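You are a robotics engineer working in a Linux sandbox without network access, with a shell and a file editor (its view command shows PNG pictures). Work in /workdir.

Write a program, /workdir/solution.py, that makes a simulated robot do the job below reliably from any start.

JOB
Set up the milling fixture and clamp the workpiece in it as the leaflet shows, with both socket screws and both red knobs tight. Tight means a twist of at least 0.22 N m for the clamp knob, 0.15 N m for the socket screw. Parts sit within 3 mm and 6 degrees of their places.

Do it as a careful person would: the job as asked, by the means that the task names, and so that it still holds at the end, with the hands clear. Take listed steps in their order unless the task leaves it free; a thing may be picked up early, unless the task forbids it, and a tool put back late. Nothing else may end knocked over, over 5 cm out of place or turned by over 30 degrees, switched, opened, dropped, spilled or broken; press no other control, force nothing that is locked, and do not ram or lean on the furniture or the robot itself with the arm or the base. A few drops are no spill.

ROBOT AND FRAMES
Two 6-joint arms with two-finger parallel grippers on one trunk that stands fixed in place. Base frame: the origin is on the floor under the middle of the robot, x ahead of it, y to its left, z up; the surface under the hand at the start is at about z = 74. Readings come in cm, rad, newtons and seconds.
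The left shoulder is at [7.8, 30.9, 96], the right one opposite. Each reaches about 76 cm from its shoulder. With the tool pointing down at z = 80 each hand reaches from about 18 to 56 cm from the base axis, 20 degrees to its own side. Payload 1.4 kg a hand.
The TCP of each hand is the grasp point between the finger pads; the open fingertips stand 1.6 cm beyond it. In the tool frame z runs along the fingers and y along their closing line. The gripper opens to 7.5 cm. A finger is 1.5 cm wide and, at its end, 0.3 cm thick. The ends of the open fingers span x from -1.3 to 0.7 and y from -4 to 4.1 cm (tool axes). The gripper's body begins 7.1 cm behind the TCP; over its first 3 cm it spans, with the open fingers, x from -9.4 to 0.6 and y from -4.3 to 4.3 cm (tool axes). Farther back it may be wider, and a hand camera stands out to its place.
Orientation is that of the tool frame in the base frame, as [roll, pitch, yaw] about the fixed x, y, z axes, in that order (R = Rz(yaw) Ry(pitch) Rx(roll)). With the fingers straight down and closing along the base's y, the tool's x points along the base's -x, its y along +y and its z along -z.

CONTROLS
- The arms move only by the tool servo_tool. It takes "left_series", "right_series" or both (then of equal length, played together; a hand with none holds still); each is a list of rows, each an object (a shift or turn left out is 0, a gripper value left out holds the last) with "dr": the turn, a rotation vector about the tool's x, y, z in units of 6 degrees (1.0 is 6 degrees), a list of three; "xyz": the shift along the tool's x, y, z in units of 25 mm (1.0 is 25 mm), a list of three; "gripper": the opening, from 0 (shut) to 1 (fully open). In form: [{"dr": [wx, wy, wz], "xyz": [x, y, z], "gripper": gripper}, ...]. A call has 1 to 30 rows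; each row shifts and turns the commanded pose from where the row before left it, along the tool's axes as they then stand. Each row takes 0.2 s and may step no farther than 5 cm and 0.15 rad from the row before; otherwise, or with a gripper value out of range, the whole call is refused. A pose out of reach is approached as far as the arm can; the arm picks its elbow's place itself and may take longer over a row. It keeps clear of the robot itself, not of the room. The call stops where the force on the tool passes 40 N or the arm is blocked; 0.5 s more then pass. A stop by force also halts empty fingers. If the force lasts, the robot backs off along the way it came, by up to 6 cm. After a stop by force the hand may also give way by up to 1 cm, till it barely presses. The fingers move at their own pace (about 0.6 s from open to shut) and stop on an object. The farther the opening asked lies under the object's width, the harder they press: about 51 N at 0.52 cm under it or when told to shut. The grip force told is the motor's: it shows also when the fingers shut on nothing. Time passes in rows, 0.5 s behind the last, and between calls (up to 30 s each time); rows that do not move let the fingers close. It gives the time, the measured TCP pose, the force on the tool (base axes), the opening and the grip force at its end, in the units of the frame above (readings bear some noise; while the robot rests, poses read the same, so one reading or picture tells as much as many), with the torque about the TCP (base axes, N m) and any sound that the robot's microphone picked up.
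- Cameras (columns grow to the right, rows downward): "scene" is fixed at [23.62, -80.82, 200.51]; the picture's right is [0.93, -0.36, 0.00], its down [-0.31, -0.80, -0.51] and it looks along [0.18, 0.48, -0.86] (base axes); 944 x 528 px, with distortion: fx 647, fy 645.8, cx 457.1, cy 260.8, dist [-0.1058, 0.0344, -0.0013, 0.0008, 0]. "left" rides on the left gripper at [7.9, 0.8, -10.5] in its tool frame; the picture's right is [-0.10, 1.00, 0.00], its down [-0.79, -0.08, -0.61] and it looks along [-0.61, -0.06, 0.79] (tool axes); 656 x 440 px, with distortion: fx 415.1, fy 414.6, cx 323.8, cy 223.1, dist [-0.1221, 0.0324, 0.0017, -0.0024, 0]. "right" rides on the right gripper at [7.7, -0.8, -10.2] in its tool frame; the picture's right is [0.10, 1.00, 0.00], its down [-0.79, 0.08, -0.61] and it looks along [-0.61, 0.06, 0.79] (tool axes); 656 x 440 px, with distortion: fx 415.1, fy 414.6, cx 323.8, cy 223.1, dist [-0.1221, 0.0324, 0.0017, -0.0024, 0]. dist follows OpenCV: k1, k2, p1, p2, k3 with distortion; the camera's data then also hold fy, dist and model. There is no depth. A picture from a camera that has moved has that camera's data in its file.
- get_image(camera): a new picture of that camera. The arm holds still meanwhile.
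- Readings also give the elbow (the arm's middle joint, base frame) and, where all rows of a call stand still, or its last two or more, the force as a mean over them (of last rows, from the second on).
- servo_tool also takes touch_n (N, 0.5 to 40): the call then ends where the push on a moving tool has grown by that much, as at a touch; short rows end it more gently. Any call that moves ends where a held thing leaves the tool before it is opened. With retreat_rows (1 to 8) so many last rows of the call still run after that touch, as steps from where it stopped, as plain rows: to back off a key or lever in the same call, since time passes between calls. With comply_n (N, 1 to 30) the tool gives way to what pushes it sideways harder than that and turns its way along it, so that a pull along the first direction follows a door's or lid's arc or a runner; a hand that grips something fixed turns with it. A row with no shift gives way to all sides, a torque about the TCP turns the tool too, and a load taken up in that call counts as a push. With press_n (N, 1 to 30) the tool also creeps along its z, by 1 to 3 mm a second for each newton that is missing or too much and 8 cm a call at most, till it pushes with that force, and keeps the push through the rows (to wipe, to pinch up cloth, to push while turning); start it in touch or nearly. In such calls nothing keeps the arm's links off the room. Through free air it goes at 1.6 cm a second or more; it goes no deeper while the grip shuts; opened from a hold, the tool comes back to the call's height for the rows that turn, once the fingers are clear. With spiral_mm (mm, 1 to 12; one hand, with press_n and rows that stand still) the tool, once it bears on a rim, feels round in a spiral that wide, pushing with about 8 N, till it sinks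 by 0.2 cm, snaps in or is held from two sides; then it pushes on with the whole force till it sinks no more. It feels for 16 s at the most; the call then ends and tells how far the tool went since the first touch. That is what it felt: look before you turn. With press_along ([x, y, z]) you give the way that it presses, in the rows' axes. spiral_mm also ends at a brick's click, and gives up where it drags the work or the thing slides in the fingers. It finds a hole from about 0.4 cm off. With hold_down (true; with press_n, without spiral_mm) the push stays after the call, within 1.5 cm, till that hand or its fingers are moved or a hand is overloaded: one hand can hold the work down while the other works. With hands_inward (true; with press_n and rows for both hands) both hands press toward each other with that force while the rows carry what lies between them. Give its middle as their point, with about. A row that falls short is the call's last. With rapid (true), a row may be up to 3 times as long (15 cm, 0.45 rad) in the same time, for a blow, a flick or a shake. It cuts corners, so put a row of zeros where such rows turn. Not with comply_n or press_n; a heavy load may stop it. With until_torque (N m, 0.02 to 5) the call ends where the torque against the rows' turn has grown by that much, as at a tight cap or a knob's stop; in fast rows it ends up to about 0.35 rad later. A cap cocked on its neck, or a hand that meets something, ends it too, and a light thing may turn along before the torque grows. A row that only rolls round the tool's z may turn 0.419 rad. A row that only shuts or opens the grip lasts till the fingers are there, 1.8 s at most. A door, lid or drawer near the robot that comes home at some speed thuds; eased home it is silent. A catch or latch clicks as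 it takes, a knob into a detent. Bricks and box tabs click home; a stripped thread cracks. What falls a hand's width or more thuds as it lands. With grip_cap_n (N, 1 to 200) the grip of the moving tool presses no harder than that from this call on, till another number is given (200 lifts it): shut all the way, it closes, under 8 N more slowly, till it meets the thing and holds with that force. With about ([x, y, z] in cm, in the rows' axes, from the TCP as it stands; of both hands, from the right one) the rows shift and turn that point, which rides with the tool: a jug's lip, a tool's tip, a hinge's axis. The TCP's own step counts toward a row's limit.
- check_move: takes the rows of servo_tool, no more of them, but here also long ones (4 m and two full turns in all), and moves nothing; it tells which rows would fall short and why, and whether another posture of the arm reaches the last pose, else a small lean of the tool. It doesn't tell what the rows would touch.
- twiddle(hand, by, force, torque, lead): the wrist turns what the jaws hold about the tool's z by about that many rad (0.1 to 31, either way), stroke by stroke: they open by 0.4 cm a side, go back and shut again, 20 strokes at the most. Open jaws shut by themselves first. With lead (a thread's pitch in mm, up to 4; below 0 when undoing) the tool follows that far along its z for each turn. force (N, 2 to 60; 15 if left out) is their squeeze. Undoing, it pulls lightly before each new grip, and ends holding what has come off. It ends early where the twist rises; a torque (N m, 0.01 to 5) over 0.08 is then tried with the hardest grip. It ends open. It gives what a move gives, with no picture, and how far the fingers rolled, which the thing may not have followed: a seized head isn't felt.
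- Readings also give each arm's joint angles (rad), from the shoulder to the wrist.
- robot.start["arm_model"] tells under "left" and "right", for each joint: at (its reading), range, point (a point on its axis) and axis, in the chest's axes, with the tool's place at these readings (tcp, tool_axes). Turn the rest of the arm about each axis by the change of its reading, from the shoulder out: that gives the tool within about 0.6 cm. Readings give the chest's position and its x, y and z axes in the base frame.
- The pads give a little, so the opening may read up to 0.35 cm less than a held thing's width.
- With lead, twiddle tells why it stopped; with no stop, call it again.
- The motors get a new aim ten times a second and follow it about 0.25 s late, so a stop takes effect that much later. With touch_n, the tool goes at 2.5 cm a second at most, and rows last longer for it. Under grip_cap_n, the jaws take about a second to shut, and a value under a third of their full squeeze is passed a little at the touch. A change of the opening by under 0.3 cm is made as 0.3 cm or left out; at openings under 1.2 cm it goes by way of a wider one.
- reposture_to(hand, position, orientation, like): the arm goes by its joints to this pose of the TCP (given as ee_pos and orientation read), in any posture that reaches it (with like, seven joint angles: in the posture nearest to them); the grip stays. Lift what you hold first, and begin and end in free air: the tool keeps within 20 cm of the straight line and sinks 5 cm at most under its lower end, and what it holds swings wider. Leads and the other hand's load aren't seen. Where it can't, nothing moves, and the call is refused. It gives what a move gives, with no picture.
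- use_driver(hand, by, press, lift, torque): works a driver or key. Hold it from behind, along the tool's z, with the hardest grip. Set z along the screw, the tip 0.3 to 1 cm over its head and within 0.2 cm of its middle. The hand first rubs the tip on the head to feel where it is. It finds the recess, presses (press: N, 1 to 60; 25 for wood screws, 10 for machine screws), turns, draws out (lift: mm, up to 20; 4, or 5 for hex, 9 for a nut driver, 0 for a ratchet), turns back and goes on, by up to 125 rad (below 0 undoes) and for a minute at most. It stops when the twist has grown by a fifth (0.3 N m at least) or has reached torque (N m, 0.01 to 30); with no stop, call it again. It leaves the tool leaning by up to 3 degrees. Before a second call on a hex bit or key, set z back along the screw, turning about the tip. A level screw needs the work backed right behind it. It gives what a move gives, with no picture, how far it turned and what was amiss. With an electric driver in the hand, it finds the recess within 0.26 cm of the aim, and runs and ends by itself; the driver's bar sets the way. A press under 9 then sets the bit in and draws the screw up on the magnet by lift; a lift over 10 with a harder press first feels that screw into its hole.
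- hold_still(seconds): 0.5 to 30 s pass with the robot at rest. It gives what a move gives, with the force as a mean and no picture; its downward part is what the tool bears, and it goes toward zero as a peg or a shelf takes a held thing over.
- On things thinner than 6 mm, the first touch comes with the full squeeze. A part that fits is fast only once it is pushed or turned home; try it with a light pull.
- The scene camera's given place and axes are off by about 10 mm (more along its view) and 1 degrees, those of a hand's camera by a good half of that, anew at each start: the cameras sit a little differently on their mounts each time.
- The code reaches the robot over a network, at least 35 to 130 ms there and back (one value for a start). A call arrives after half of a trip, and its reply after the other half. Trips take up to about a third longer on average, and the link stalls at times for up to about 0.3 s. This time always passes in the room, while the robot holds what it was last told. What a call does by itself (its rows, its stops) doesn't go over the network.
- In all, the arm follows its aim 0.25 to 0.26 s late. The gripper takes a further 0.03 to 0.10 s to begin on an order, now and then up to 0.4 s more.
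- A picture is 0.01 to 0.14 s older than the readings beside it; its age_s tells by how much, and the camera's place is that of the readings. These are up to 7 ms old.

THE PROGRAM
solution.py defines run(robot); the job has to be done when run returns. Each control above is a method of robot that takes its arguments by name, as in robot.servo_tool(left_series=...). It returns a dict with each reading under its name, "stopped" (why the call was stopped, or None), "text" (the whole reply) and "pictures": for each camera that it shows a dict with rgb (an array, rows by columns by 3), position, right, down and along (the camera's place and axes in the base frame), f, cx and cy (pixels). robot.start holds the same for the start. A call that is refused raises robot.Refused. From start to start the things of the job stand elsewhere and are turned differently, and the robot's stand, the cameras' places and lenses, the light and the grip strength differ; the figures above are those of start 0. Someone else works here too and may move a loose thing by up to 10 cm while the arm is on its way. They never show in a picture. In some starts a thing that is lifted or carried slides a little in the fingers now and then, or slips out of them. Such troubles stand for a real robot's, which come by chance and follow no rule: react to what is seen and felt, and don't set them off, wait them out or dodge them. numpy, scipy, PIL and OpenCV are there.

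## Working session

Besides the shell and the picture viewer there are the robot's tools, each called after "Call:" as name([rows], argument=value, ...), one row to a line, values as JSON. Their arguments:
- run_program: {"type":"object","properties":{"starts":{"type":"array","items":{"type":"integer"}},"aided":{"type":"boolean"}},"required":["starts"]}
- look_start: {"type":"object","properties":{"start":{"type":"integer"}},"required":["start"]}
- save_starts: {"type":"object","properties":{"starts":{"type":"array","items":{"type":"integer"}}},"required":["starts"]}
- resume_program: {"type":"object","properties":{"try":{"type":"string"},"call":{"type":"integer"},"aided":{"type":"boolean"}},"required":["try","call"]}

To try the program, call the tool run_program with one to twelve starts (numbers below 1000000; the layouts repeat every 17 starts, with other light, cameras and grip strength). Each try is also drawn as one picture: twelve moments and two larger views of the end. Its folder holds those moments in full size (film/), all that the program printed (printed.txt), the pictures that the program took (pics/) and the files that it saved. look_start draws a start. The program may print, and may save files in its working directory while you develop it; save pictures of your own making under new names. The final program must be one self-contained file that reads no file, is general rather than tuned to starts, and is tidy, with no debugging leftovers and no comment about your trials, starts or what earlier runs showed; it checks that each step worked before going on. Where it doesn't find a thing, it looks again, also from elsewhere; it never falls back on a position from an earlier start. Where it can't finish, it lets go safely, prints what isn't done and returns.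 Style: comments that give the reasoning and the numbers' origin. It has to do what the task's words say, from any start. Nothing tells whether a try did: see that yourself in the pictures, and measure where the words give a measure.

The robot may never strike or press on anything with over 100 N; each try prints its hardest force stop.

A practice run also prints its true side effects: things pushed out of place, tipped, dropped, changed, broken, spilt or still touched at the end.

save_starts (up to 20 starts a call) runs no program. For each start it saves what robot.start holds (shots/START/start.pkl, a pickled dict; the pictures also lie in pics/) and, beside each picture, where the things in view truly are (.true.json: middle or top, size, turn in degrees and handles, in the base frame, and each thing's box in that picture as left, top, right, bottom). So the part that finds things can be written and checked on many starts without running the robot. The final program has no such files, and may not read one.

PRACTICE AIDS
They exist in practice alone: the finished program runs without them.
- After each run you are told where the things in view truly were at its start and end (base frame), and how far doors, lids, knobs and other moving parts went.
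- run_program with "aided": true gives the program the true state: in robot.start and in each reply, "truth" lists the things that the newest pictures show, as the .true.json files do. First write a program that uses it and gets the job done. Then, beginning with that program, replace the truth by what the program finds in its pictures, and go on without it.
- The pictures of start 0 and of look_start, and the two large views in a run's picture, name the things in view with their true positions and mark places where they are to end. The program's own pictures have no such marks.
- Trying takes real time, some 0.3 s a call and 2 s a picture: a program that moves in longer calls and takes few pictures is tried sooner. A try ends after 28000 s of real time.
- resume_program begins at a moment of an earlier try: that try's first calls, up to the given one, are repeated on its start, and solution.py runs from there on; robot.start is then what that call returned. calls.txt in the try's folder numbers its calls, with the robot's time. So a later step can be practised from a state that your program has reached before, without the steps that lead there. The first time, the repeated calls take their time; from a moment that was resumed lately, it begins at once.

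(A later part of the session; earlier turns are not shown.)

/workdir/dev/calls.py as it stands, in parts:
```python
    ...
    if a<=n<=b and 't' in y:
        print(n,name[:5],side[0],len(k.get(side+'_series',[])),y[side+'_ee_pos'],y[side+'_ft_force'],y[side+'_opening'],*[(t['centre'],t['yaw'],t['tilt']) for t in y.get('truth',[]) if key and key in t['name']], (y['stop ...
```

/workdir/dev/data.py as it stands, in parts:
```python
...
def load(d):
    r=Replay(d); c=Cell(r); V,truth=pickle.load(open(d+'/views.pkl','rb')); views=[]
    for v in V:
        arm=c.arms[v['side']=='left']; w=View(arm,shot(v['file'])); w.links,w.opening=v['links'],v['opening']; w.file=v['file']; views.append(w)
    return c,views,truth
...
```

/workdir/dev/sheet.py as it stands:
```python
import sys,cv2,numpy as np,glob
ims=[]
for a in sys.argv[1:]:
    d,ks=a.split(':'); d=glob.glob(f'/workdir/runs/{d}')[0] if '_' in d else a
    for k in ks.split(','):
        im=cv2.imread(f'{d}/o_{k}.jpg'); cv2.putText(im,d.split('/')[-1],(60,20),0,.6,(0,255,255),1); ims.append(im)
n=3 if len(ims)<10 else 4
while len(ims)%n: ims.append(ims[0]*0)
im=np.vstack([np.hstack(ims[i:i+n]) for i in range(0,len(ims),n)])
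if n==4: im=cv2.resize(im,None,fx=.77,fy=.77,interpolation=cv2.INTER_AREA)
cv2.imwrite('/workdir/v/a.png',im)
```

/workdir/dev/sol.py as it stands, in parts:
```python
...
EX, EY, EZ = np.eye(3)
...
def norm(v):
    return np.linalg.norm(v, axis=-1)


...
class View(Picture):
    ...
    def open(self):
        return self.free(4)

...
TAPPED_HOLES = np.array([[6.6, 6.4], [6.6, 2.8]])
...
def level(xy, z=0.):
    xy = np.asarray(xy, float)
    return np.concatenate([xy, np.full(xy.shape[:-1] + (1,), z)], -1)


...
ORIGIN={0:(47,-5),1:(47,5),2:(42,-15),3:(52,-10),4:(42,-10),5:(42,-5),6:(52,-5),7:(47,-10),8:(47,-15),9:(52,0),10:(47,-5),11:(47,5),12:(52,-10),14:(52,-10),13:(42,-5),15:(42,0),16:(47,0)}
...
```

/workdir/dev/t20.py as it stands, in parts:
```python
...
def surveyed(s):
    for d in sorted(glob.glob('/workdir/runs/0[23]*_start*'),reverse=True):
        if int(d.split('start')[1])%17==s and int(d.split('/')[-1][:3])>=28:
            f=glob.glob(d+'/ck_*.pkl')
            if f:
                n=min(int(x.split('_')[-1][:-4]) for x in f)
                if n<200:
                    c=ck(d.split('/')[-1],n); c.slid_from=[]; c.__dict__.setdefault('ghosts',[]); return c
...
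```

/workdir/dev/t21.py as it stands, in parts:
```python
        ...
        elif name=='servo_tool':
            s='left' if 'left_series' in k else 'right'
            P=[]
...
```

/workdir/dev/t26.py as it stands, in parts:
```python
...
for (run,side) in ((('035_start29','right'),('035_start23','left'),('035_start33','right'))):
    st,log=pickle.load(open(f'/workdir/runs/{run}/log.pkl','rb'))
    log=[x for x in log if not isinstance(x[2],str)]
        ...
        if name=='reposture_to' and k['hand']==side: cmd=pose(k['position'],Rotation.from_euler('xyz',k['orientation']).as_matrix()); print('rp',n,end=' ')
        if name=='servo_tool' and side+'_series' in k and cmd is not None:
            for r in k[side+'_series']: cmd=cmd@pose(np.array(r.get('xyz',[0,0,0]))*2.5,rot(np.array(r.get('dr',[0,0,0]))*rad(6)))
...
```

```bash
cd /workdir && python3 dev/tips.py 036_start42 1045 1054 "setting" | cut -c1-110;  python3 dev/tips.py 036_start42 1230 1237 setting | cut -c1-110; python3 dev/sheet.py 036_start42:101,102,123
```

```text
1045 r 10 [6.95 6.59 4.  ] low 3.39 [-16  33  -2  -2   8   7] F 3.4 1.17 [6.6 4.6 0.8]90/0 
1046 r 8 [6.56 6.37 2.61] low 2.02 [-15  20  -2   0   5   5] F 1.2 1.17 [6.5 4.6 0.8]92/0 
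1047 r 3 [7.05 6.75 2.87] low 2.26 [-15  -1  -1 -33  15   8] F 0.0 1.17 [6.8 4.8 0.8]87/0 
1048 r 3 [7.13 6.62 2.87] low 2.27 [-15  -2  -1 -17 -16   6] F -0.2 1.17 [6.8 4.8 0.8]86/0 
1049 r 8 [7.01 6.6  2.44] low 1.84 [-15  40  -1 -17  -8   6] F 3.7 1.17 [6.8 4.8 0.8]86/0 
1052 r 3 [7.06 6.58 2.5 ] low 1.90 [-14   1  -1 -19  -6   7] F 0.5 1.17 [6.8 4.8 0.8]86/0 
1053 r 1 [7.06 6.57 2.5 ] low 1.90 [-14   1  -1 -19  -7   7] F 0.6 1.56 [4.5 4.1 0.8]127/0 
1054 r 1 [7.06 6.56 2.5 ] low 1.89 [-14   1  -1 -19  -8   6] F 0.7 3.48 [4.5 4.1 0.8]127/0 
1230 r 3 [7.12 6.72 2.87] low 2.24 [-15   1   9  13  10  -5] F -0.1 1.19 [7.  4.8 0.8]-95/0 
1231 r 9 [6.96 6.63 2.24] low 1.62 [-14  41  14  -9  10  -3] F 5.0 1.19 [6.8 4.7 0.8]-93/0 
1234 r 3 [6.97 6.62 2.3 ] low 1.67 [-14   1  12 -12  10  -3] F 0.0 1.19 [6.8 4.7 0.8]-93/0 
1235 r 1 [6.98 6.65 2.31] low 1.68 [-14   2  11  -9   8  -4] F 0.0 1.58 [6.9 4.7 0.8]-93/0 
1236 r 1 [6.95 6.74 2.31] low 1.64 [-13   1  13 -10   2  -5] F 0.5 3.48 [7.  4.6 0.8]-93/0 
1237 r 8 [7.31 7.   6.13] low 5.46 [-18 -56   2   7  17 -10] F -2.2 3.48 [7.  4.6 0.8]-93/0 
```

View /workdir/v/a.png

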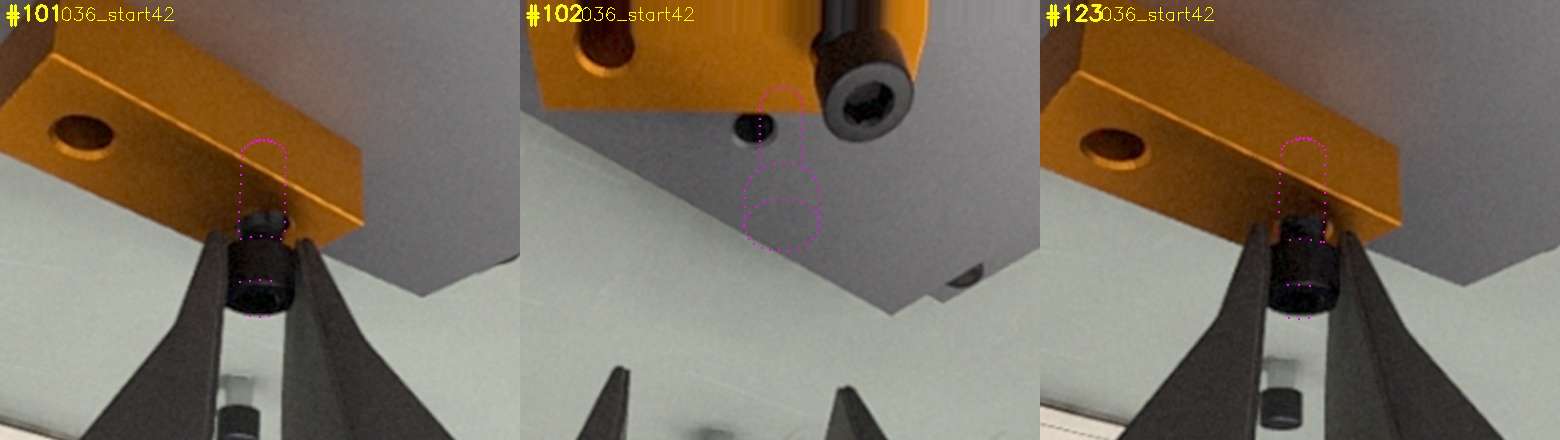

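```bash
cd /workdir && cat > dev/t27.py <<'EOF'
from data import *
import glob
for run in sorted(glob.glob('/workdir/runs/0[23]*')):
    if int(run.split('/')[-1][:3])<int(sys.argv[1]) or not os.path.exists(run+'/log.pkl'): continue
    s=int(run.split('start')[1].split('_')[0]); x,y=ORIGIN[s%17]; o=np.array([x-.3,y,76])
    st,log=pickle.load(open(f'{run}/log.pkl','rb')); log=[x for x in log if not isinstance(x[2],str)]
    def scr(y,near=None):
        c=[(np.array(t['centre'])-o,t['tilt']) for t in y.get('truth',[]) if 'socket' in t['name']]
        return min(c,key=lambda c:norm(c[0]-near)) if c else None
    def blk(y):
        c=[np.array(t['centre'])-o for t in y.get('truth',[]) if 'setting' in t['name']]; return c[0] if c else np.zeros(3)
    prev={}
    for n,(name,k,y) in enumerate(log):
        if name!='servo_tool': continue
        side='left' if 'left_series' in k else 'right'; op=y[side+'_opening']
        if 1.0<prev.get(side,0)<1.3 and 1.4<op<1.75 and 'truth' in y:
            p=np.array(y[side+'_ee_pos'])-o
            h=min(level(TAPPED_HOLES),key=lambda h:norm((h-(scr(log[n-1][2],p) or [p])[0])[:2]))
            if norm((h-p)[:2])<5 and scr(y,h):
                def f(m):
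                    c=scr(log[m][2],h+1.4*EZ); return f"{(c[0]-h)[0]:4.1f},{(c[0]-h)[1]:4.1f},{c[0][2]:3.1f}/{c[1]:<2.0f}" if c else '-'
                moves=[m for m in range(n-12,n) if log[m][0]=='servo_tool'][-4:]
                print(run[-11:].replace('_start',':'),n+1,side[0],*[f(m) for m in moves],'|',f(n),f(n+2),'blk %.1f'%norm(blk(log[n+2][2])-blk(log[n-1][2])),'F',np.array(log[moves[-2]][2][side+'_ft_force']).round())
        prev[side]=op
EOF
python3 dev/t27.py 30 | sed -E 's/([^0-9])0\./\1./g; s/ +/ /g'
```

```text
035:20 245 r -.0, .1,2.1/1 -.4,-.1,1.5/1 -.0, .0,1.4/0 -.0, .0,1.4/0 | -.0, .0,1.4/0 -.0, .0,1.4/0 blk .0 F [-4. -1. 5.]
035:20 351 r -.0,-.2,1.8/0 -.0, .1,1.9/1 -.0, .0,1.4/0 -.0, .0,1.4/0 | -.0, .0,1.4/0 -.0, .0,1.4/0 blk .0 F [-6. -4. 5.]
035:23 348 l -.5, .2,1.8/2 -.0,-.1,1.8/2 .3,-.3,1.5/1 .3,-.3,1.5/1 | -.0, .0,1.4/0 -.0, .0,1.4/0 blk .3 F [-3. 2. 2.]
035:23 471 r -.0, .0,1.4/0 -.0, .0,1.4/0 -.0, .0,1.4/0 -.0, .0,1.4/0 | -.0, .0,1.4/0 -.0, .0,1.4/0 blk .0 F [-5. -3. 4.]
035:24 202 r -.1, .2,3.0/1 .3, .4,2.6/2 .5, .6,1.5/3 .5, .6,1.5/3 | .6, .6,1.5/0 .6, .6,1.5/0 blk .0 F [-2. -1. 4.]
035:24 260 r .3, .3,1.7/3 -.0, .2,1.6/3 -.0, .0,1.4/0 -.0, .0,1.4/0 | -.0, .0,1.4/0 -.0, .0,1.4/0 blk .0 F [-4. -1. 6.]
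035:24 465 r .7, .2,1.9/0 -.0,-.1,1.8/1 -.0, .0,1.4/0 -.0, .0,1.4/0 | -.0, .0,1.4/0 -.0, .0,1.4/0 blk .1 F [-2. -2. 5.]
035:25 237 r -.1,-.1,2.3/1 -.0, .0,1.7/1 .5, .1,1.5/1 .5, .1,1.5/1 | .5, .1,1.5/0 .5, .1,1.5/0 blk .0 F [-1. -1. 4.]
035:25 412 r -.7,-.9,3.1/2 -.0,-.6,3.1/1 .4,-.4,1.5/2 .4,-.4,1.5/2 | .4,-.4,1.5/0 .5,-.4,1.5/0 blk .0 F [-2. -1. 4.]
035:27 212 r -.3,-.1,2.5/1 -.1, .0,1.9/1 -.0, .0,1.4/0 -.0, .0,1.4/0 | -.0, .0,1.4/0 -.0, .0,1.4/0 blk .0 F [-6. -3. 9.]
035:27 315 l -.1, .2,2.4/1 -.0, .1,2.0/1 -.0, .0,1.4/0 -.0, .0,1.4/0 | -.0, .0,1.4/0 -.0, .0,1.4/0 blk .0 F [-6. 4. 7.]
035:29 309 r -.2,-.2,1.9/1 -.0, .0,1.4/0 -.0, .0,1.4/0 -.0, .0,1.4/0 | -.0, .0,1.4/0 -.0, .0,1.4/0 blk .0 F [-6. -4. 5.]
035:29 563 r -.3,-.1,2.3/3 -.0, .0,2.1/3 .5, .2,1.5/3 .5, .2,1.5/3 | .5, .3,1.5/0 .5, .3,1.5/0 blk .0 F [-1. -1. 3.]
035:29 602 r .4, .2,1.9/2 -.0, .0,1.4/0 -.0, .0,1.4/0 -.0, .0,1.4/0 | -.0, .0,1.4/0 -.0, .0,1.4/0 blk .0 F [-2. -2. 7.]
035:31 510 r .3, .3,2.1/4 .1, .0,1.6/2 -.0, .0,1.4/0 -.0, .0,1.4/0 | -.0, .0,1.4/0 -.0, .0,1.4/0 blk .0 F [-6. -1. 7.]
035:31 637 r .1, .1,2.0/1 -.0, .0,1.9/1 -.0, .0,1.4/0 -.0, .0,1.4/0 | -.0, .0,1.4/0 -.0, .0,1.4/0 blk .0 F [-5. -1. 6.]
035:31 678 r 1.4, .9,3.1/3 -.0,-3.6,1.4/0 -.0,-3.6,1.4/0 -.0,-3.6,1.4/0 | -.0,-3.6,1.4/0 -.0,-3.6,1.4/0 blk .0 F [3. 2. .]
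035:33 282 l -6.7,-44.0,-1.5/81 -6.7,-44.0,-1.5/81 -6.7,-44.0,-1.5/81 -6.7,-44.0,-1.5/81 | -6.7,-44.0,-1.5/81 -6.7,-44.0,-1.5/81 blk .0 F [-2. 2. 4.]
035:33 314 r -.1,-.2,2.5/5 -.0,-.1,2.0/5 -.0, .0,1.4/0 -.0, .0,1.4/0 | -.0, .0,1.4/0 -.0, .0,1.4/0 blk .0 F [-7. -3. 6.]
036:37 207 r -1.5,-22.8,-1.5/81 -1.5,-22.8,-1.5/81 -1.5,-22.8,-1.5/81 -1.5,-22.8,-1.5/81 | -1.5,-22.8,-1.5/81 -1.5,-22.8,-1.5/81 blk .0 F [-2. -1. 2.]
036:37 253 r -.5,-.2,1.8/6 .3, .0,2.5/3 -.0, .0,1.4/0 -.0, .0,1.4/0 | -.0, .0,1.4/0 -.0, .0,1.4/0 blk .0 F [-6. -2. 5.]
036:42 284 r -.0, .2,2.2/10 -.1, .4,2.1/11 -.2, .3,1.5/10 -.2, .3,1.5/10 | -.2, .3,1.5/10 -.2, .3,1.5/10 blk .0 F [-2. -2. 4.]
036:42 512 r .1, .1,1.9/1 .4, .2,2.0/1 -.0, .0,1.4/0 -.0, .0,1.4/0 | -.0, .0,1.4/0 -.0, .0,1.4/0 blk .0 F [-4. -3. 6.]
036:42 912 r .6, .0,3.2/6 .6, .0,3.2/6 .2, 1.4,3.2/6 .2, 1.5,3.2/6 | .3, 1.6,3.1/2 .3, 1.6,3.1/0 blk .0 F [-. -1. .]
036:42 1053 r .4, .3,1.9/2 .4, .1,1.9/1 .3, .1,1.5/2 .4, .1,1.5/2 | -3.3,-.8,1.5/10 -3.3,-.8,1.5/10 blk 2.4 F [-3. . 4.]
036:42 1235 r .6, .2,2.1/2 .4, .1,2.1/1 .2, .1,1.5/1 .3, .1,1.5/1 | .2, .1,1.5/2 .6,-.1,1.5/10 blk .2 F [-2. -1. 5.]
036:42 1377 r .3, .3,1.8/2 .4, .2,1.8/2 .3, .1,1.5/2 .3, .1,1.5/2 | .3, .1,1.5/2 .3, .1,1.5/2 blk .0 F [-3. . 5.]
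```

```bash
cd /workdir && wc -l dev/src/* && cat dev/build.sh && cat dev/e13.py && cat dev/from.txt
```

```text
   111 dev/src/00_head.py
    99 dev/src/10_chain.py
   260 dev/src/20_arm.py
   176 dev/src/30_view.py
   236 dev/src/40_shapes.py
   146 dev/src/50_calib.py
   211 dev/src/55_fit.py
   120 dev/src/60_find.py
    76 dev/src/70_plan.py
   133 dev/src/72_grips.py
   213 dev/src/75_cell.py
   262 dev/src/78_moves.py
   338 dev/src/80_hands.py
   125 dev/src/85_turn.py
   171 dev/src/90_job.py
  2677 total
#!/bin/bash
cd /workdir; cat dev/src/*.py "$@" > solution.py; cat dev/src/*.py dev/rec.py > dev/sol.py; python3 -m py_compile solution.py
_run=run
def run(robot):
    if robot.start.get('t',1)==0:
        robot=Rec(robot); return guarded(robot,lambda:_run(robot))
    robot,c=resumed(robot,*eval(open('/workdir/dev/from.txt').read()))
    def job():
        c.work(); checkpoint(c,'end'); c.stand_clear(); c.report()
    guarded(robot,job)cat: dev/from.txt: No such file or directory
```

```bash
cd /workdir && cat dev/src/00_head.py dev/src/10_chain.py dev/src/20_arm.py
```

```text
"""Set up the milling fixture and clamp the workpiece, in the leaflet's order."""
import contextlib
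import functools
import itertools

import cv2
import numpy as np
from scipy.optimize import least_squares
from scipy.spatial import ConvexHull
from scipy.spatial.transform import Rotation

cv2.setNumThreads(1)
EX, EY, EZ = np.eye(3)
DOWN = np.diag([-1., 1., -1.])      # fingers down, closing along y, camera toward the robot
rad = np.radians


class Trouble(Exception):
    """A step didn't work; the message says which."""


class NoWay(Trouble):
    """The arm can't get to a pose without touching something."""


class Upset(Trouble):
    """A part that was in its place has been pushed out of it."""


class Dropped(Trouble):
    """The part has slipped out of the fingers."""


# --------------------------------------------------------------------------- poses
# A pose is a 4 x 4 matrix; most helpers also take stacks of them.

def turn(axis, angle):
    """Rotation matrices about coordinate axis 0, 1 or 2."""
    angle = np.asarray(angle, float)
    i, j = (axis + 1) % 3, (axis + 2) % 3
    R = np.zeros(angle.shape + (3, 3))
    R[..., axis, axis] = 1
    R[..., i, i] = R[..., j, j] = np.cos(angle)
    R[..., j, i] = np.sin(angle)
    R[..., i, j] = -np.sin(angle)
    return R


def rot(vector):
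    return Rotation.from_rotvec(vector).as_matrix()


def rotvec(R):
    return Rotation.from_matrix(R).as_rotvec()


def pose(p=(0, 0, 0), R=np.eye(3)):
    p, R = np.asarray(p, float), np.asarray(R, float)
    T = np.zeros(np.broadcast_shapes(p.shape[:-1], R.shape[:-2]) + (4, 4))
    T[..., :3, :3], T[..., :3, 3], T[..., 3, 3] = R, p, 1
    return T


def inv(T):
    R = np.swapaxes(T[..., :3, :3], -1, -2)
    return pose(-(R @ T[..., :3, 3:])[..., 0], R)


def apply(T, X):
    """Points X (n x 3) carried by the pose or poses T."""
    return np.asarray(X, float) @ np.swapaxes(T[..., :3, :3], -1, -2) + T[..., None, :3, 3]


def shifted(T, d):
    return pose(T[..., :3, 3] + d, T[..., :3, :3])


def nudged(T, v):
    """T shifted by v[:3] and turned about its own origin by v[3:], in the outer axes."""
    return pose(T[:3, 3] + v[:3], rot(v[3:]) @ T[:3, :3])


def gap(A, B):
    """The nudge that takes B to A."""
    turned = A[..., :3, :3] @ np.swapaxes(B[..., :3, :3], -1, -2)
    return np.concatenate([A[..., :3, 3] - B[..., :3, 3], rotvec(turned)], -1)


def about(point, R):
    """The motion that turns by R about a point."""
    return pose(point - R @ point, R)


def norm(v):
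    return np.linalg.norm(v, axis=-1)


def unit(v):
    v = np.asarray(v, float)
    return v / np.maximum(norm(v), 1e-12)[..., None]


def wrap(angle, period=2 * np.pi):
    return (angle + period / 2) % period - period / 2


def attitude(heading, tilt, roll=0.):
    """Tool axes: fingers down, rolled, then tipped forward along a heading (rad)."""
    return turn(2, heading) @ turn(1, -np.asarray(tilt)) @ turn(2, roll) @ DOWN


# --------------------------------------------------------------------------- arm geometry

class Chain:
    """Closed-form kinematics of one arm, with lengths taken from robot.start["arm_model"].

    The angles used here are the same for both arms: heading, three pitches in the arm's
    plane, a swing out of that plane and the roll. The last two axes meet in one point.
    """

    def __init__(self, model, chest):
        real = [i for i, a in enumerate(model["axis"]) if norm(np.array(a)) > .5]
        point = np.array(model["point"])[real] + chest
        axis = unit(np.array(model["axis"])[real])
        tool = pose(model["tcp"] + chest, rot(rotvec(np.array(model["tool_axes"]).T)))
        self.base = np.r_[point[0, :2], point[1, 2]]
        wrist = point[4] + axis[4] * ((point[5] - point[4]) @ axis[4])
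        self.lengths = norm(np.diff([self.base, *point[1:4], wrist], axis=0))
        self.wrist = apply(inv(tool), [wrist])[0]
        now = self.angles(tool)
        sign = np.sign((self.axes(now)[1] * axis).sum(1))
        ends = now[:, None] + sign[:, None] * (np.array(model["range"])[real]
                                               - np.array(model["at"])[real, None])
        self.low, self.high = ends.min(1), ends.max(1)
        self.low[2] = .15       # the elbow stays bent: stretched, a pose no longer fixes its angle

    def joints(self, q):
        """Shoulder, elbow, wrist-pitch and wrist points for the angles q (... x 6)."""
        lean = np.cumsum(q[..., 1:4], -1)
        zero = np.zeros(q.shape[:-1] + (1,))
        out = self.lengths[0] + np.concatenate([zero, np.cumsum(self.lengths[1:] * np.sin(lean), -1)], -1)
        up = np.concatenate([zero, np.cumsum(self.lengths[1:] * np.cos(lean), -1)], -1)
        return self.base + np.stack([out * np.cos(q[..., :1]), out * np.sin(q[..., :1]), up], -1)

    def tool(self, q):
        R = (turn(2, q[..., 0]) @ turn(1, q[..., 1:4].sum(-1) - np.pi)
             @ turn(0, q[..., 4]) @ turn(2, q[..., 5]) @ DOWN)
        return pose(self.joints(q)[..., 3, :] - R @ self.wrist, R)

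    def angles(self, T):
        """The elbow-up angles for tool poses T; the elbow is 0 where they lie too far."""
        offset, upper, fore, last = self.lengths
        w = apply(T, [self.wrist])[..., 0, :] - self.base
        heading = np.arctan2(w[..., 1], w[..., 0])
        M = turn(2, -heading) @ T[..., :3, :3] @ DOWN
        pitch = np.arctan2(M[..., 0, 2], M[..., 2, 2])
        out = norm(w[..., :2]) - offset + last * np.sin(pitch)
        up = w[..., 2] + last * np.cos(pitch)
        elbow = np.arccos(np.clip((out ** 2 + up ** 2 - upper ** 2 - fore ** 2) / (2 * upper * fore), -1, 1))
        shoulder = np.arctan2(out, up) - np.arctan2(fore * np.sin(elbow), upper + fore * np.cos(elbow))
        return np.stack([heading, shoulder, elbow, pitch + np.pi - shoulder - elbow,
                         np.arcsin(np.clip(-M[..., 1, 2], -1, 1)),
                         np.arctan2(M[..., 1, 0], M[..., 1, 1])], -1)

    def raised(self, q, rise):
        """The angles with the hand `rise` cm higher; drawn in or tipped where they must be."""
        _, upper, fore, _ = self.lengths
        out = upper * np.sin(q[..., 1]) + fore * np.sin(q[..., 1] + q[..., 2])
        up = upper * np.cos(q[..., 1]) + fore * np.cos(q[..., 1] + q[..., 2]) + rise
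        bend = np.clip((out ** 2 + up ** 2 - upper ** 2 - fore ** 2) / (2 * upper * fore), -.9, 1)
        elbow = np.maximum(np.arccos(bend), np.minimum(q[..., 2], .3))
        along, across = upper + fore * np.cos(elbow), fore * np.sin(elbow)
        shoulder = np.arccos(np.clip(up / np.hypot(along, across), -1, 1)) - np.arctan2(across, along)
        pitch = np.clip(q[..., 1:4].sum(-1) - shoulder - elbow, np.minimum(q[..., 3], self.low[3] + .1),
                        np.maximum(q[..., 3], self.high[3] - .1))
        q = np.array(np.broadcast_to(q, elbow.shape + (6,)))
        q[..., 1:4] = np.stack([shoulder, elbow, pitch], -1)
        return q

    def slack(self, q):
        """How far the joint nearest to its end still is from it (rad).

        The reach that the elbow has left goes with the square of its angle.
        """
        return np.minimum(np.minimum(q - self.low, self.high - q).min(-1), (q[..., 2] ** 2 - .04) / 2)

    def axes(self, q):
        """A point on each joint's axis, and its direction."""
        P = self.joints(q)
        plane = turn(2, q[0]) @ turn(1, q[1:4].sum() - np.pi)
        return (np.array([self.base, P[0], P[1], P[2], P[3], P[3]]),
                np.array([EZ, plane[:, 1], plane[:, 1], plane[:, 1], plane[:, 0],
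                          (plane @ turn(0, q[4]))[:, 2]]))

    def jacobian(self, q, point):
        """Speed of a point of the hand (cm) and its turning, for each joint's speed."""
        at, along = self.axes(q)
        return np.vstack([np.cross(along, point - at).T, along.T])

    def levers(self, q):
        """How far the arm's weight hangs out beyond each pitch joint (m); it loads the gears."""
        lean = np.cumsum(q[..., 1:4], -1)
        reach = self.lengths[1:] * np.sin(lean) / 100
        hand = reach[..., 2] * (1 + 1.3 * np.cos(q[..., 4]))
        zero = 0 * hand
        return np.stack([zero, 1.4 * reach[..., 0] + reach[..., 1] + .6 * hand,
                         reach[..., 1] + .6 * hand, .6 * hand,
                         .06 * np.sin(q[..., 4]) * np.cos(lean[..., 2]), zero], -1)


# --------------------------------------------------------------------------- moving an arm
# All poses are in the plate's frame: origin on its top, midway between the two studs.

TABLE = -2.                 # the plate's top lies 2 cm over the table
FULL_OPENING = 7.5
# Friction keeps a joint behind its command (rad), the more the farther the arm hangs out.
DRAG = np.array([6.5, 9, 4, 20, 18, 15]) * 1e-3
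DRAG_PER_LEVER = np.array([0, 47, 50, 40, 0, 0]) * 1e-3
SAG_PER_LEVER = np.array([0, 13, 0, 0, 0, 0]) * 1e-3
STIFFNESS = np.array([90, 90, 13])      # N m / rad, of the three pitch joints
# A link stays behind the motor that pushes it: by its gear's play and by a share of the command's lead.
PLAY = np.array([2.3, 0, 0, 0, .7, 0]) * 1e-3
GIVE = np.array([.13, .055, .017, .042, .11, .09])
EASE = np.array([0, .35, .35, .35, .3, .3])                 # how far across its dead band a resting joint is eased
MOST_TRIM = np.array([20, 20, 20, 35, 30, 30]) * 1e-3
LEAST_STEP = np.array([2.5, 5, 5, 1.5, 1.5, 5]) * 1e-3      # smaller steps aren't worth a try


class Arm:
    """One arm: what it was told, what it reads, and where its hand truly is.

    Joint angles are true ones, unless they are called readings or aims.
    """

    def __init__(self, robot, side):
        start = robot.start
        self.robot, self.side = robot, side
        self.chain = Chain(start["arm_model"][side], np.round(start["chest position"], 1))
        self.out = np.sign(self.chain.base[1])          # +1 on the left, -1 on the right
        # The calibration refines these four; the task gives the table's height as 74 cm.
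        self.stand = pose([0, 0, TABLE - 74])
        self.zero, self.flex = np.zeros(6), np.zeros(6)
        self.shift = np.zeros(3)                        # what a close picture showed the calibration to miss here
        self.note(start)
        self.given_eye = self.eye = inv(self.chain.tool(self.reading)) @ camera_pose(start["pictures"][side])
        self.aim = self.goal = self.reading
        self.way = np.zeros(6)                          # the direction each joint last went
        self.trim = np.zeros((2, 6))                    # what the friction model misses here, down and up
        self.in_step = False                            # whether the robot's command is known
        self.held = self.grasp = self.width = None      # the part in the hand, its pose there, its width
        self.failures = []                              # tool poses at which something went wrong
        self.table = None                               # the table's colour in this hand's pictures

    def note(self, reply):
        get = lambda name: reply[f"{self.side}_{name}"]
        R = Rotation.from_euler("xyz", get("orientation")).as_matrix()
        self.reading = self.chain.angles(pose(get("ee_pos"), R))
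        self.opening, self.squeeze = get("opening"), get("grasp_force")
        self.force, self.torque = np.array(get("ft_force")), np.array(get("wrist_torque"))
        self.posture = get("joint angles")

    def links(self):
        lead = self.aim - self.reading
        return self.reading - GIVE * lead - PLAY * np.tanh(lead / .0015)

    def true(self, links):
        return links + self.zero + self.flex * self.chain.levers(links)

    @property
    def q(self):
        return self.true(self.links())

    @property
    def goal(self):
        """Where the last motion was meant to end; kept as readings, to outlast a calibration."""
        return self.true(self.goal_links)

    @goal.setter
    def goal(self, q):
        self.goal_links = q - self.zero - self.flex * self.chain.levers(q - self.zero)

    def tool(self, q=None):
        return shifted(self.stand @ self.chain.tool(self.q if q is None else q), self.shift)

    def angles(self, T):
        return self.chain.angles(inv(self.stand) @ shifted(T, -self.shift))

    def part(self):
        return self.tool() @ self.grasp

    def slack(self, q):
        return self.chain.slack(q - self.zero - self.flex * self.chain.levers(q))

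    def command(self, q, way):
        """The aim that brings the joints to q when they arrive in the directions `way`."""
        lever = self.chain.levers(q - self.zero)
        drag = (DRAG + DRAG_PER_LEVER * abs(lever)) * (1 + GIVE) + PLAY
        aim = q - self.zero - (self.flex + SAG_PER_LEVER) * lever + way * drag + np.where(way > 0, *self.trim[::-1])
        if self.held:
            middle = apply(self.chain.tool(q) @ self.grasp, [self.held.shape.middle])
            out = lambda X: norm((X - self.chain.base)[..., :2])
            aim[..., 1:4] -= (out(middle) - out(self.chain.joints(q)[..., :3, :])) * self.held.shape.grams * 1e-4 / STIFFNESS
        return aim

    def send(self, aims, pace=4.5, opening=None, **options):
        """Run the aims as servo rows of `pace` cm at most; tells whether a stop ended them."""
        path = [self.aim]
        for aim in np.clip(aims, self.chain.low + .005, self.chain.high - .005):
            for count in itertools.count(1):
                steps = np.linspace(path[-1], aim, count + 1)
                T = self.chain.tool(steps)
                step = gap(T[1:], T[:-1])
                if norm(step[:, :3]).max() < pace and norm(step[:, 3:]).max() < .14:
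                    break
            path += list(steps[1:])
        T = self.chain.tool(np.array(path))
        rows = [{"xyz": (d[:3, 3] / 2.5).tolist(), "dr": (rotvec(d[:3, :3]) / rad(6)).tolist()}
                for d in inv(T[:-1]) @ T[1:]]
        if opening is not None:
            rows[0]["gripper"] = float(np.clip(opening / FULL_OPENING, 0, 1))
        for first in range(0, len(rows), 30):
            reply = self.robot.servo_tool(**{self.side + "_series": rows[first:first + 30]}, **options)
            self.note(reply)
            self.aim = path[min(first + 30, len(rows))]
            if reply["stopped"] or "out of reach" in reply["text"] or abs(self.aim - self.reading).max() > .3:
                # The robot has put its command about where the tool is.
                self.aim, self.in_step = self.reading, False
                self.goal, self.way = self.q, np.zeros(6)
                self.check_hold("left the tool" in reply["text"])
                return True
            self.check_hold()
        return False

    def check_hold(self, gone=False):
        """Shut fingers that have lost their part close farther."""
        if self.held and (gone or self.opening < self.width - .6):
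            raise Dropped(f"the {self.held.shape.name} slipped out of the fingers")

    def resync(self):
        """In free air, make the robot's command equal to the one tracked here."""
        if not self.in_step:
            T = self.chain.tool(self.aim)
            try:
                self.note(self.robot.reposture_to(
                    hand=self.side, position=T[:3, 3].tolist(), like=self.posture,
                    orientation=Rotation.from_matrix(T[:3, :3]).as_euler("xyz").tolist()))
                self.in_step = True
            except self.robot.Refused:
                pass

    def follow(self, path, **options):
        """Go through joint angles, each aim ahead of its joint by that joint's friction."""
        aims = []
        for q in path:
            way = np.where(abs(q - self.goal) > 1e-3, np.sign(q - self.goal), self.way)
            if (way != self.way).any():
                aims.append(self.command(self.goal, way))
            aims.append(self.command(q, way))
            self.goal, self.way = q, way
        return self.send(aims, **options)

    def line(self, T, step=1.):
        """Joint angles along the straight way from the present goal to the pose T."""
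        start = self.tool(self.goal)
        whole = gap(T, start)
        count = int(max(norm(whole[:3]) / step, norm(whole[3:]) / .1)) + 1
        return self.angles(np.array([nudged(start, whole * k / count) for k in range(1, count + 1)]))

    def step(self, change, rows=1, learn=True):
        """Move some joints a little from where they are. The others are eased, or they would creep on."""
        moving = abs(change) > LEAST_STEP
        self.way = np.where(moving, np.sign(change), self.way)
        ramp = np.linspace(self.q, self.q + change, rows + 1)[np.r_[rows == 1:rows + 1, rows, rows]]
        eased = np.where(EASE, (1 - EASE) * self.command(self.q, self.way) + EASE * self.command(self.q, -self.way), self.aim)
        before = self.reading
        stopped = self.send(np.where(moving, self.command(ramp, self.way), eased))
        if learn and not stopped:
            stuck = (self.reading - before) * self.way < .2 * abs(change)
            short = np.clip((self.aim - self.command(self.q, self.way)) * self.way, np.where(stuck, .004, -.012), .012) * self.way * moving
            self.trim[(self.way > 0).astype(int), np.arange(6)] += short * np.where(short * self.way > 0, .9, .5)
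            self.trim = self.trim.clip(-MOST_TRIM, MOST_TRIM)
        self.goal = self.q
        return stopped

    def slide(self, T, **options):
        """Go slowly and straight to a pose nearby."""
        change = self.angles(T) - self.q
        return self.step(change, int(norm(gap(T, self.tool())[:3]) / .45) + 1, **options)

    def speeds(self, point, q=None):
        """How a point that rides with the hand moves, and how the hand turns, with each joint."""
        return self.chain.jacobian(self.q if q is None else q, apply(inv(self.stand), [point])[0])

    def poise(self, T, point, height, within=.05, yaw=.03):
        """Hover so that the shoulder alone would bring a point of the hand down to where T has it.

        One joint's arc is exact, however much it sticks and slips. The wrist, which takes the
        finest steps, aims that arc; the large joints help only where it would tilt the hand
        by over 1.5 degrees. The aim is to be `within` cm, the heading within `yaw` rad.
        """
        J = self.speeds(point, self.angles(T))
        for lean in rad([0, 2, 4, 6]):      # leaning forward makes up for some missing reach
            target = self.angles(about(point, rot(-lean * J[3:, 1])) @ T)
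            if self.slack(target) > .015:
                break
        else:
            raise NoWay("the arm doesn't reach that far")
        T = self.tool(target)
        own = apply(inv(T), [point])
        rise = np.eye(6)[1] / J[2, 1]
        weights = np.array([1, 1, 1, .4, .4, within / yaw])
        wrist = [1, 3, 4, 5]
        for attempt in range(16):
            landed, over = self.q, apply(self.tool(), own)[0, 2] - point[2]
            for _ in range(3):
                landed = landed - rise * (apply(self.tool(landed), own)[0, 2] - point[2])
            miss = np.r_[apply(self.tool(landed), own)[0] - point, gap(self.tool(landed), T)[3:]]
            change = np.zeros(6)
            change[wrist] = np.linalg.lstsq(weights[:, None] * J[:, wrist], -weights * miss, rcond=None)[0]
            ease = 1 + max(attempt - 4, 0) * .15
            DEV['poise'] = (attempt, miss[:2].round(2), (miss[3:] * 57).round(1), round(over, 2))
            if norm((miss + J @ change)[3:]) > .026 * ease or over > height + 1:
                change = (target + rise * (height + .2) - self.q) * .9
            elif norm(miss[:2]) > within * ease or abs(miss[5]) > yaw * ease:
                change[1] = 0
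                change *= .85
                if over + J[2] @ change < height / 2:
                    change = rise * (height - over - J[2] @ change)
            else:
                return
            if self.step(change):
                raise Trouble("the hand met something on its way")
        if norm(miss[:2]) > within + .4:
            raise Trouble("the hand doesn't settle over its aim")

    def lower(self, point, z, straight=False):
        """Bring a point that rides with the hand down to the height z, by the shoulder alone.

        To go `straight`, the wrist takes out the arc's slant; the elbow would do it in jumps.
        """
        J, change = self.speeds(point), np.zeros(6)
        if straight:
            change[[1, 3]] = np.linalg.lstsq(J[:3, [1, 3]], EZ * (z - point[2]), rcond=None)[0]
        else:
            change[1] = (z - point[2]) / J[2, 1]
        self.step(change, int(abs(z - point[2]) / .3) + 1, False)

    def wiggle(self, size):
        """Swing the two soft wrist joints once round a circle of `size` rad, and come back."""
        aim, angle = self.aim, np.arange(1, 11) * np.pi / 4
        aims = np.tile(aim - self.way * DRAG * [0, 0, 0, 1, 1, 0], (10, 1))
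        aims[:, 3:5] += size * np.c_[np.cos(angle), 1.3 * np.sin(angle)]
        return self.send(np.vstack([aims, aim, aim]))

    def grip(self, opening, force=200):
        """Move the fingers to an opening (cm), pressing with `force` N at most."""
        reply = self.robot.servo_tool(
            **{self.side + "_series": [{"gripper": float(np.clip(opening / FULL_OPENING, 0, 1))}]},
            grip_cap_n=force)
        self.note(reply)
        return self.opening

    def look(self):
        """A picture, once the soft joints have come to rest: it is older than its readings."""
        self.note(self.robot.hold_still(seconds=.9))
        shot = self.robot.get_image(camera=self.side)["pictures"][self.side]
        self.reading = self.chain.angles(camera_pose(shot) @ inv(self.given_eye))
        return View(self, shot)
```

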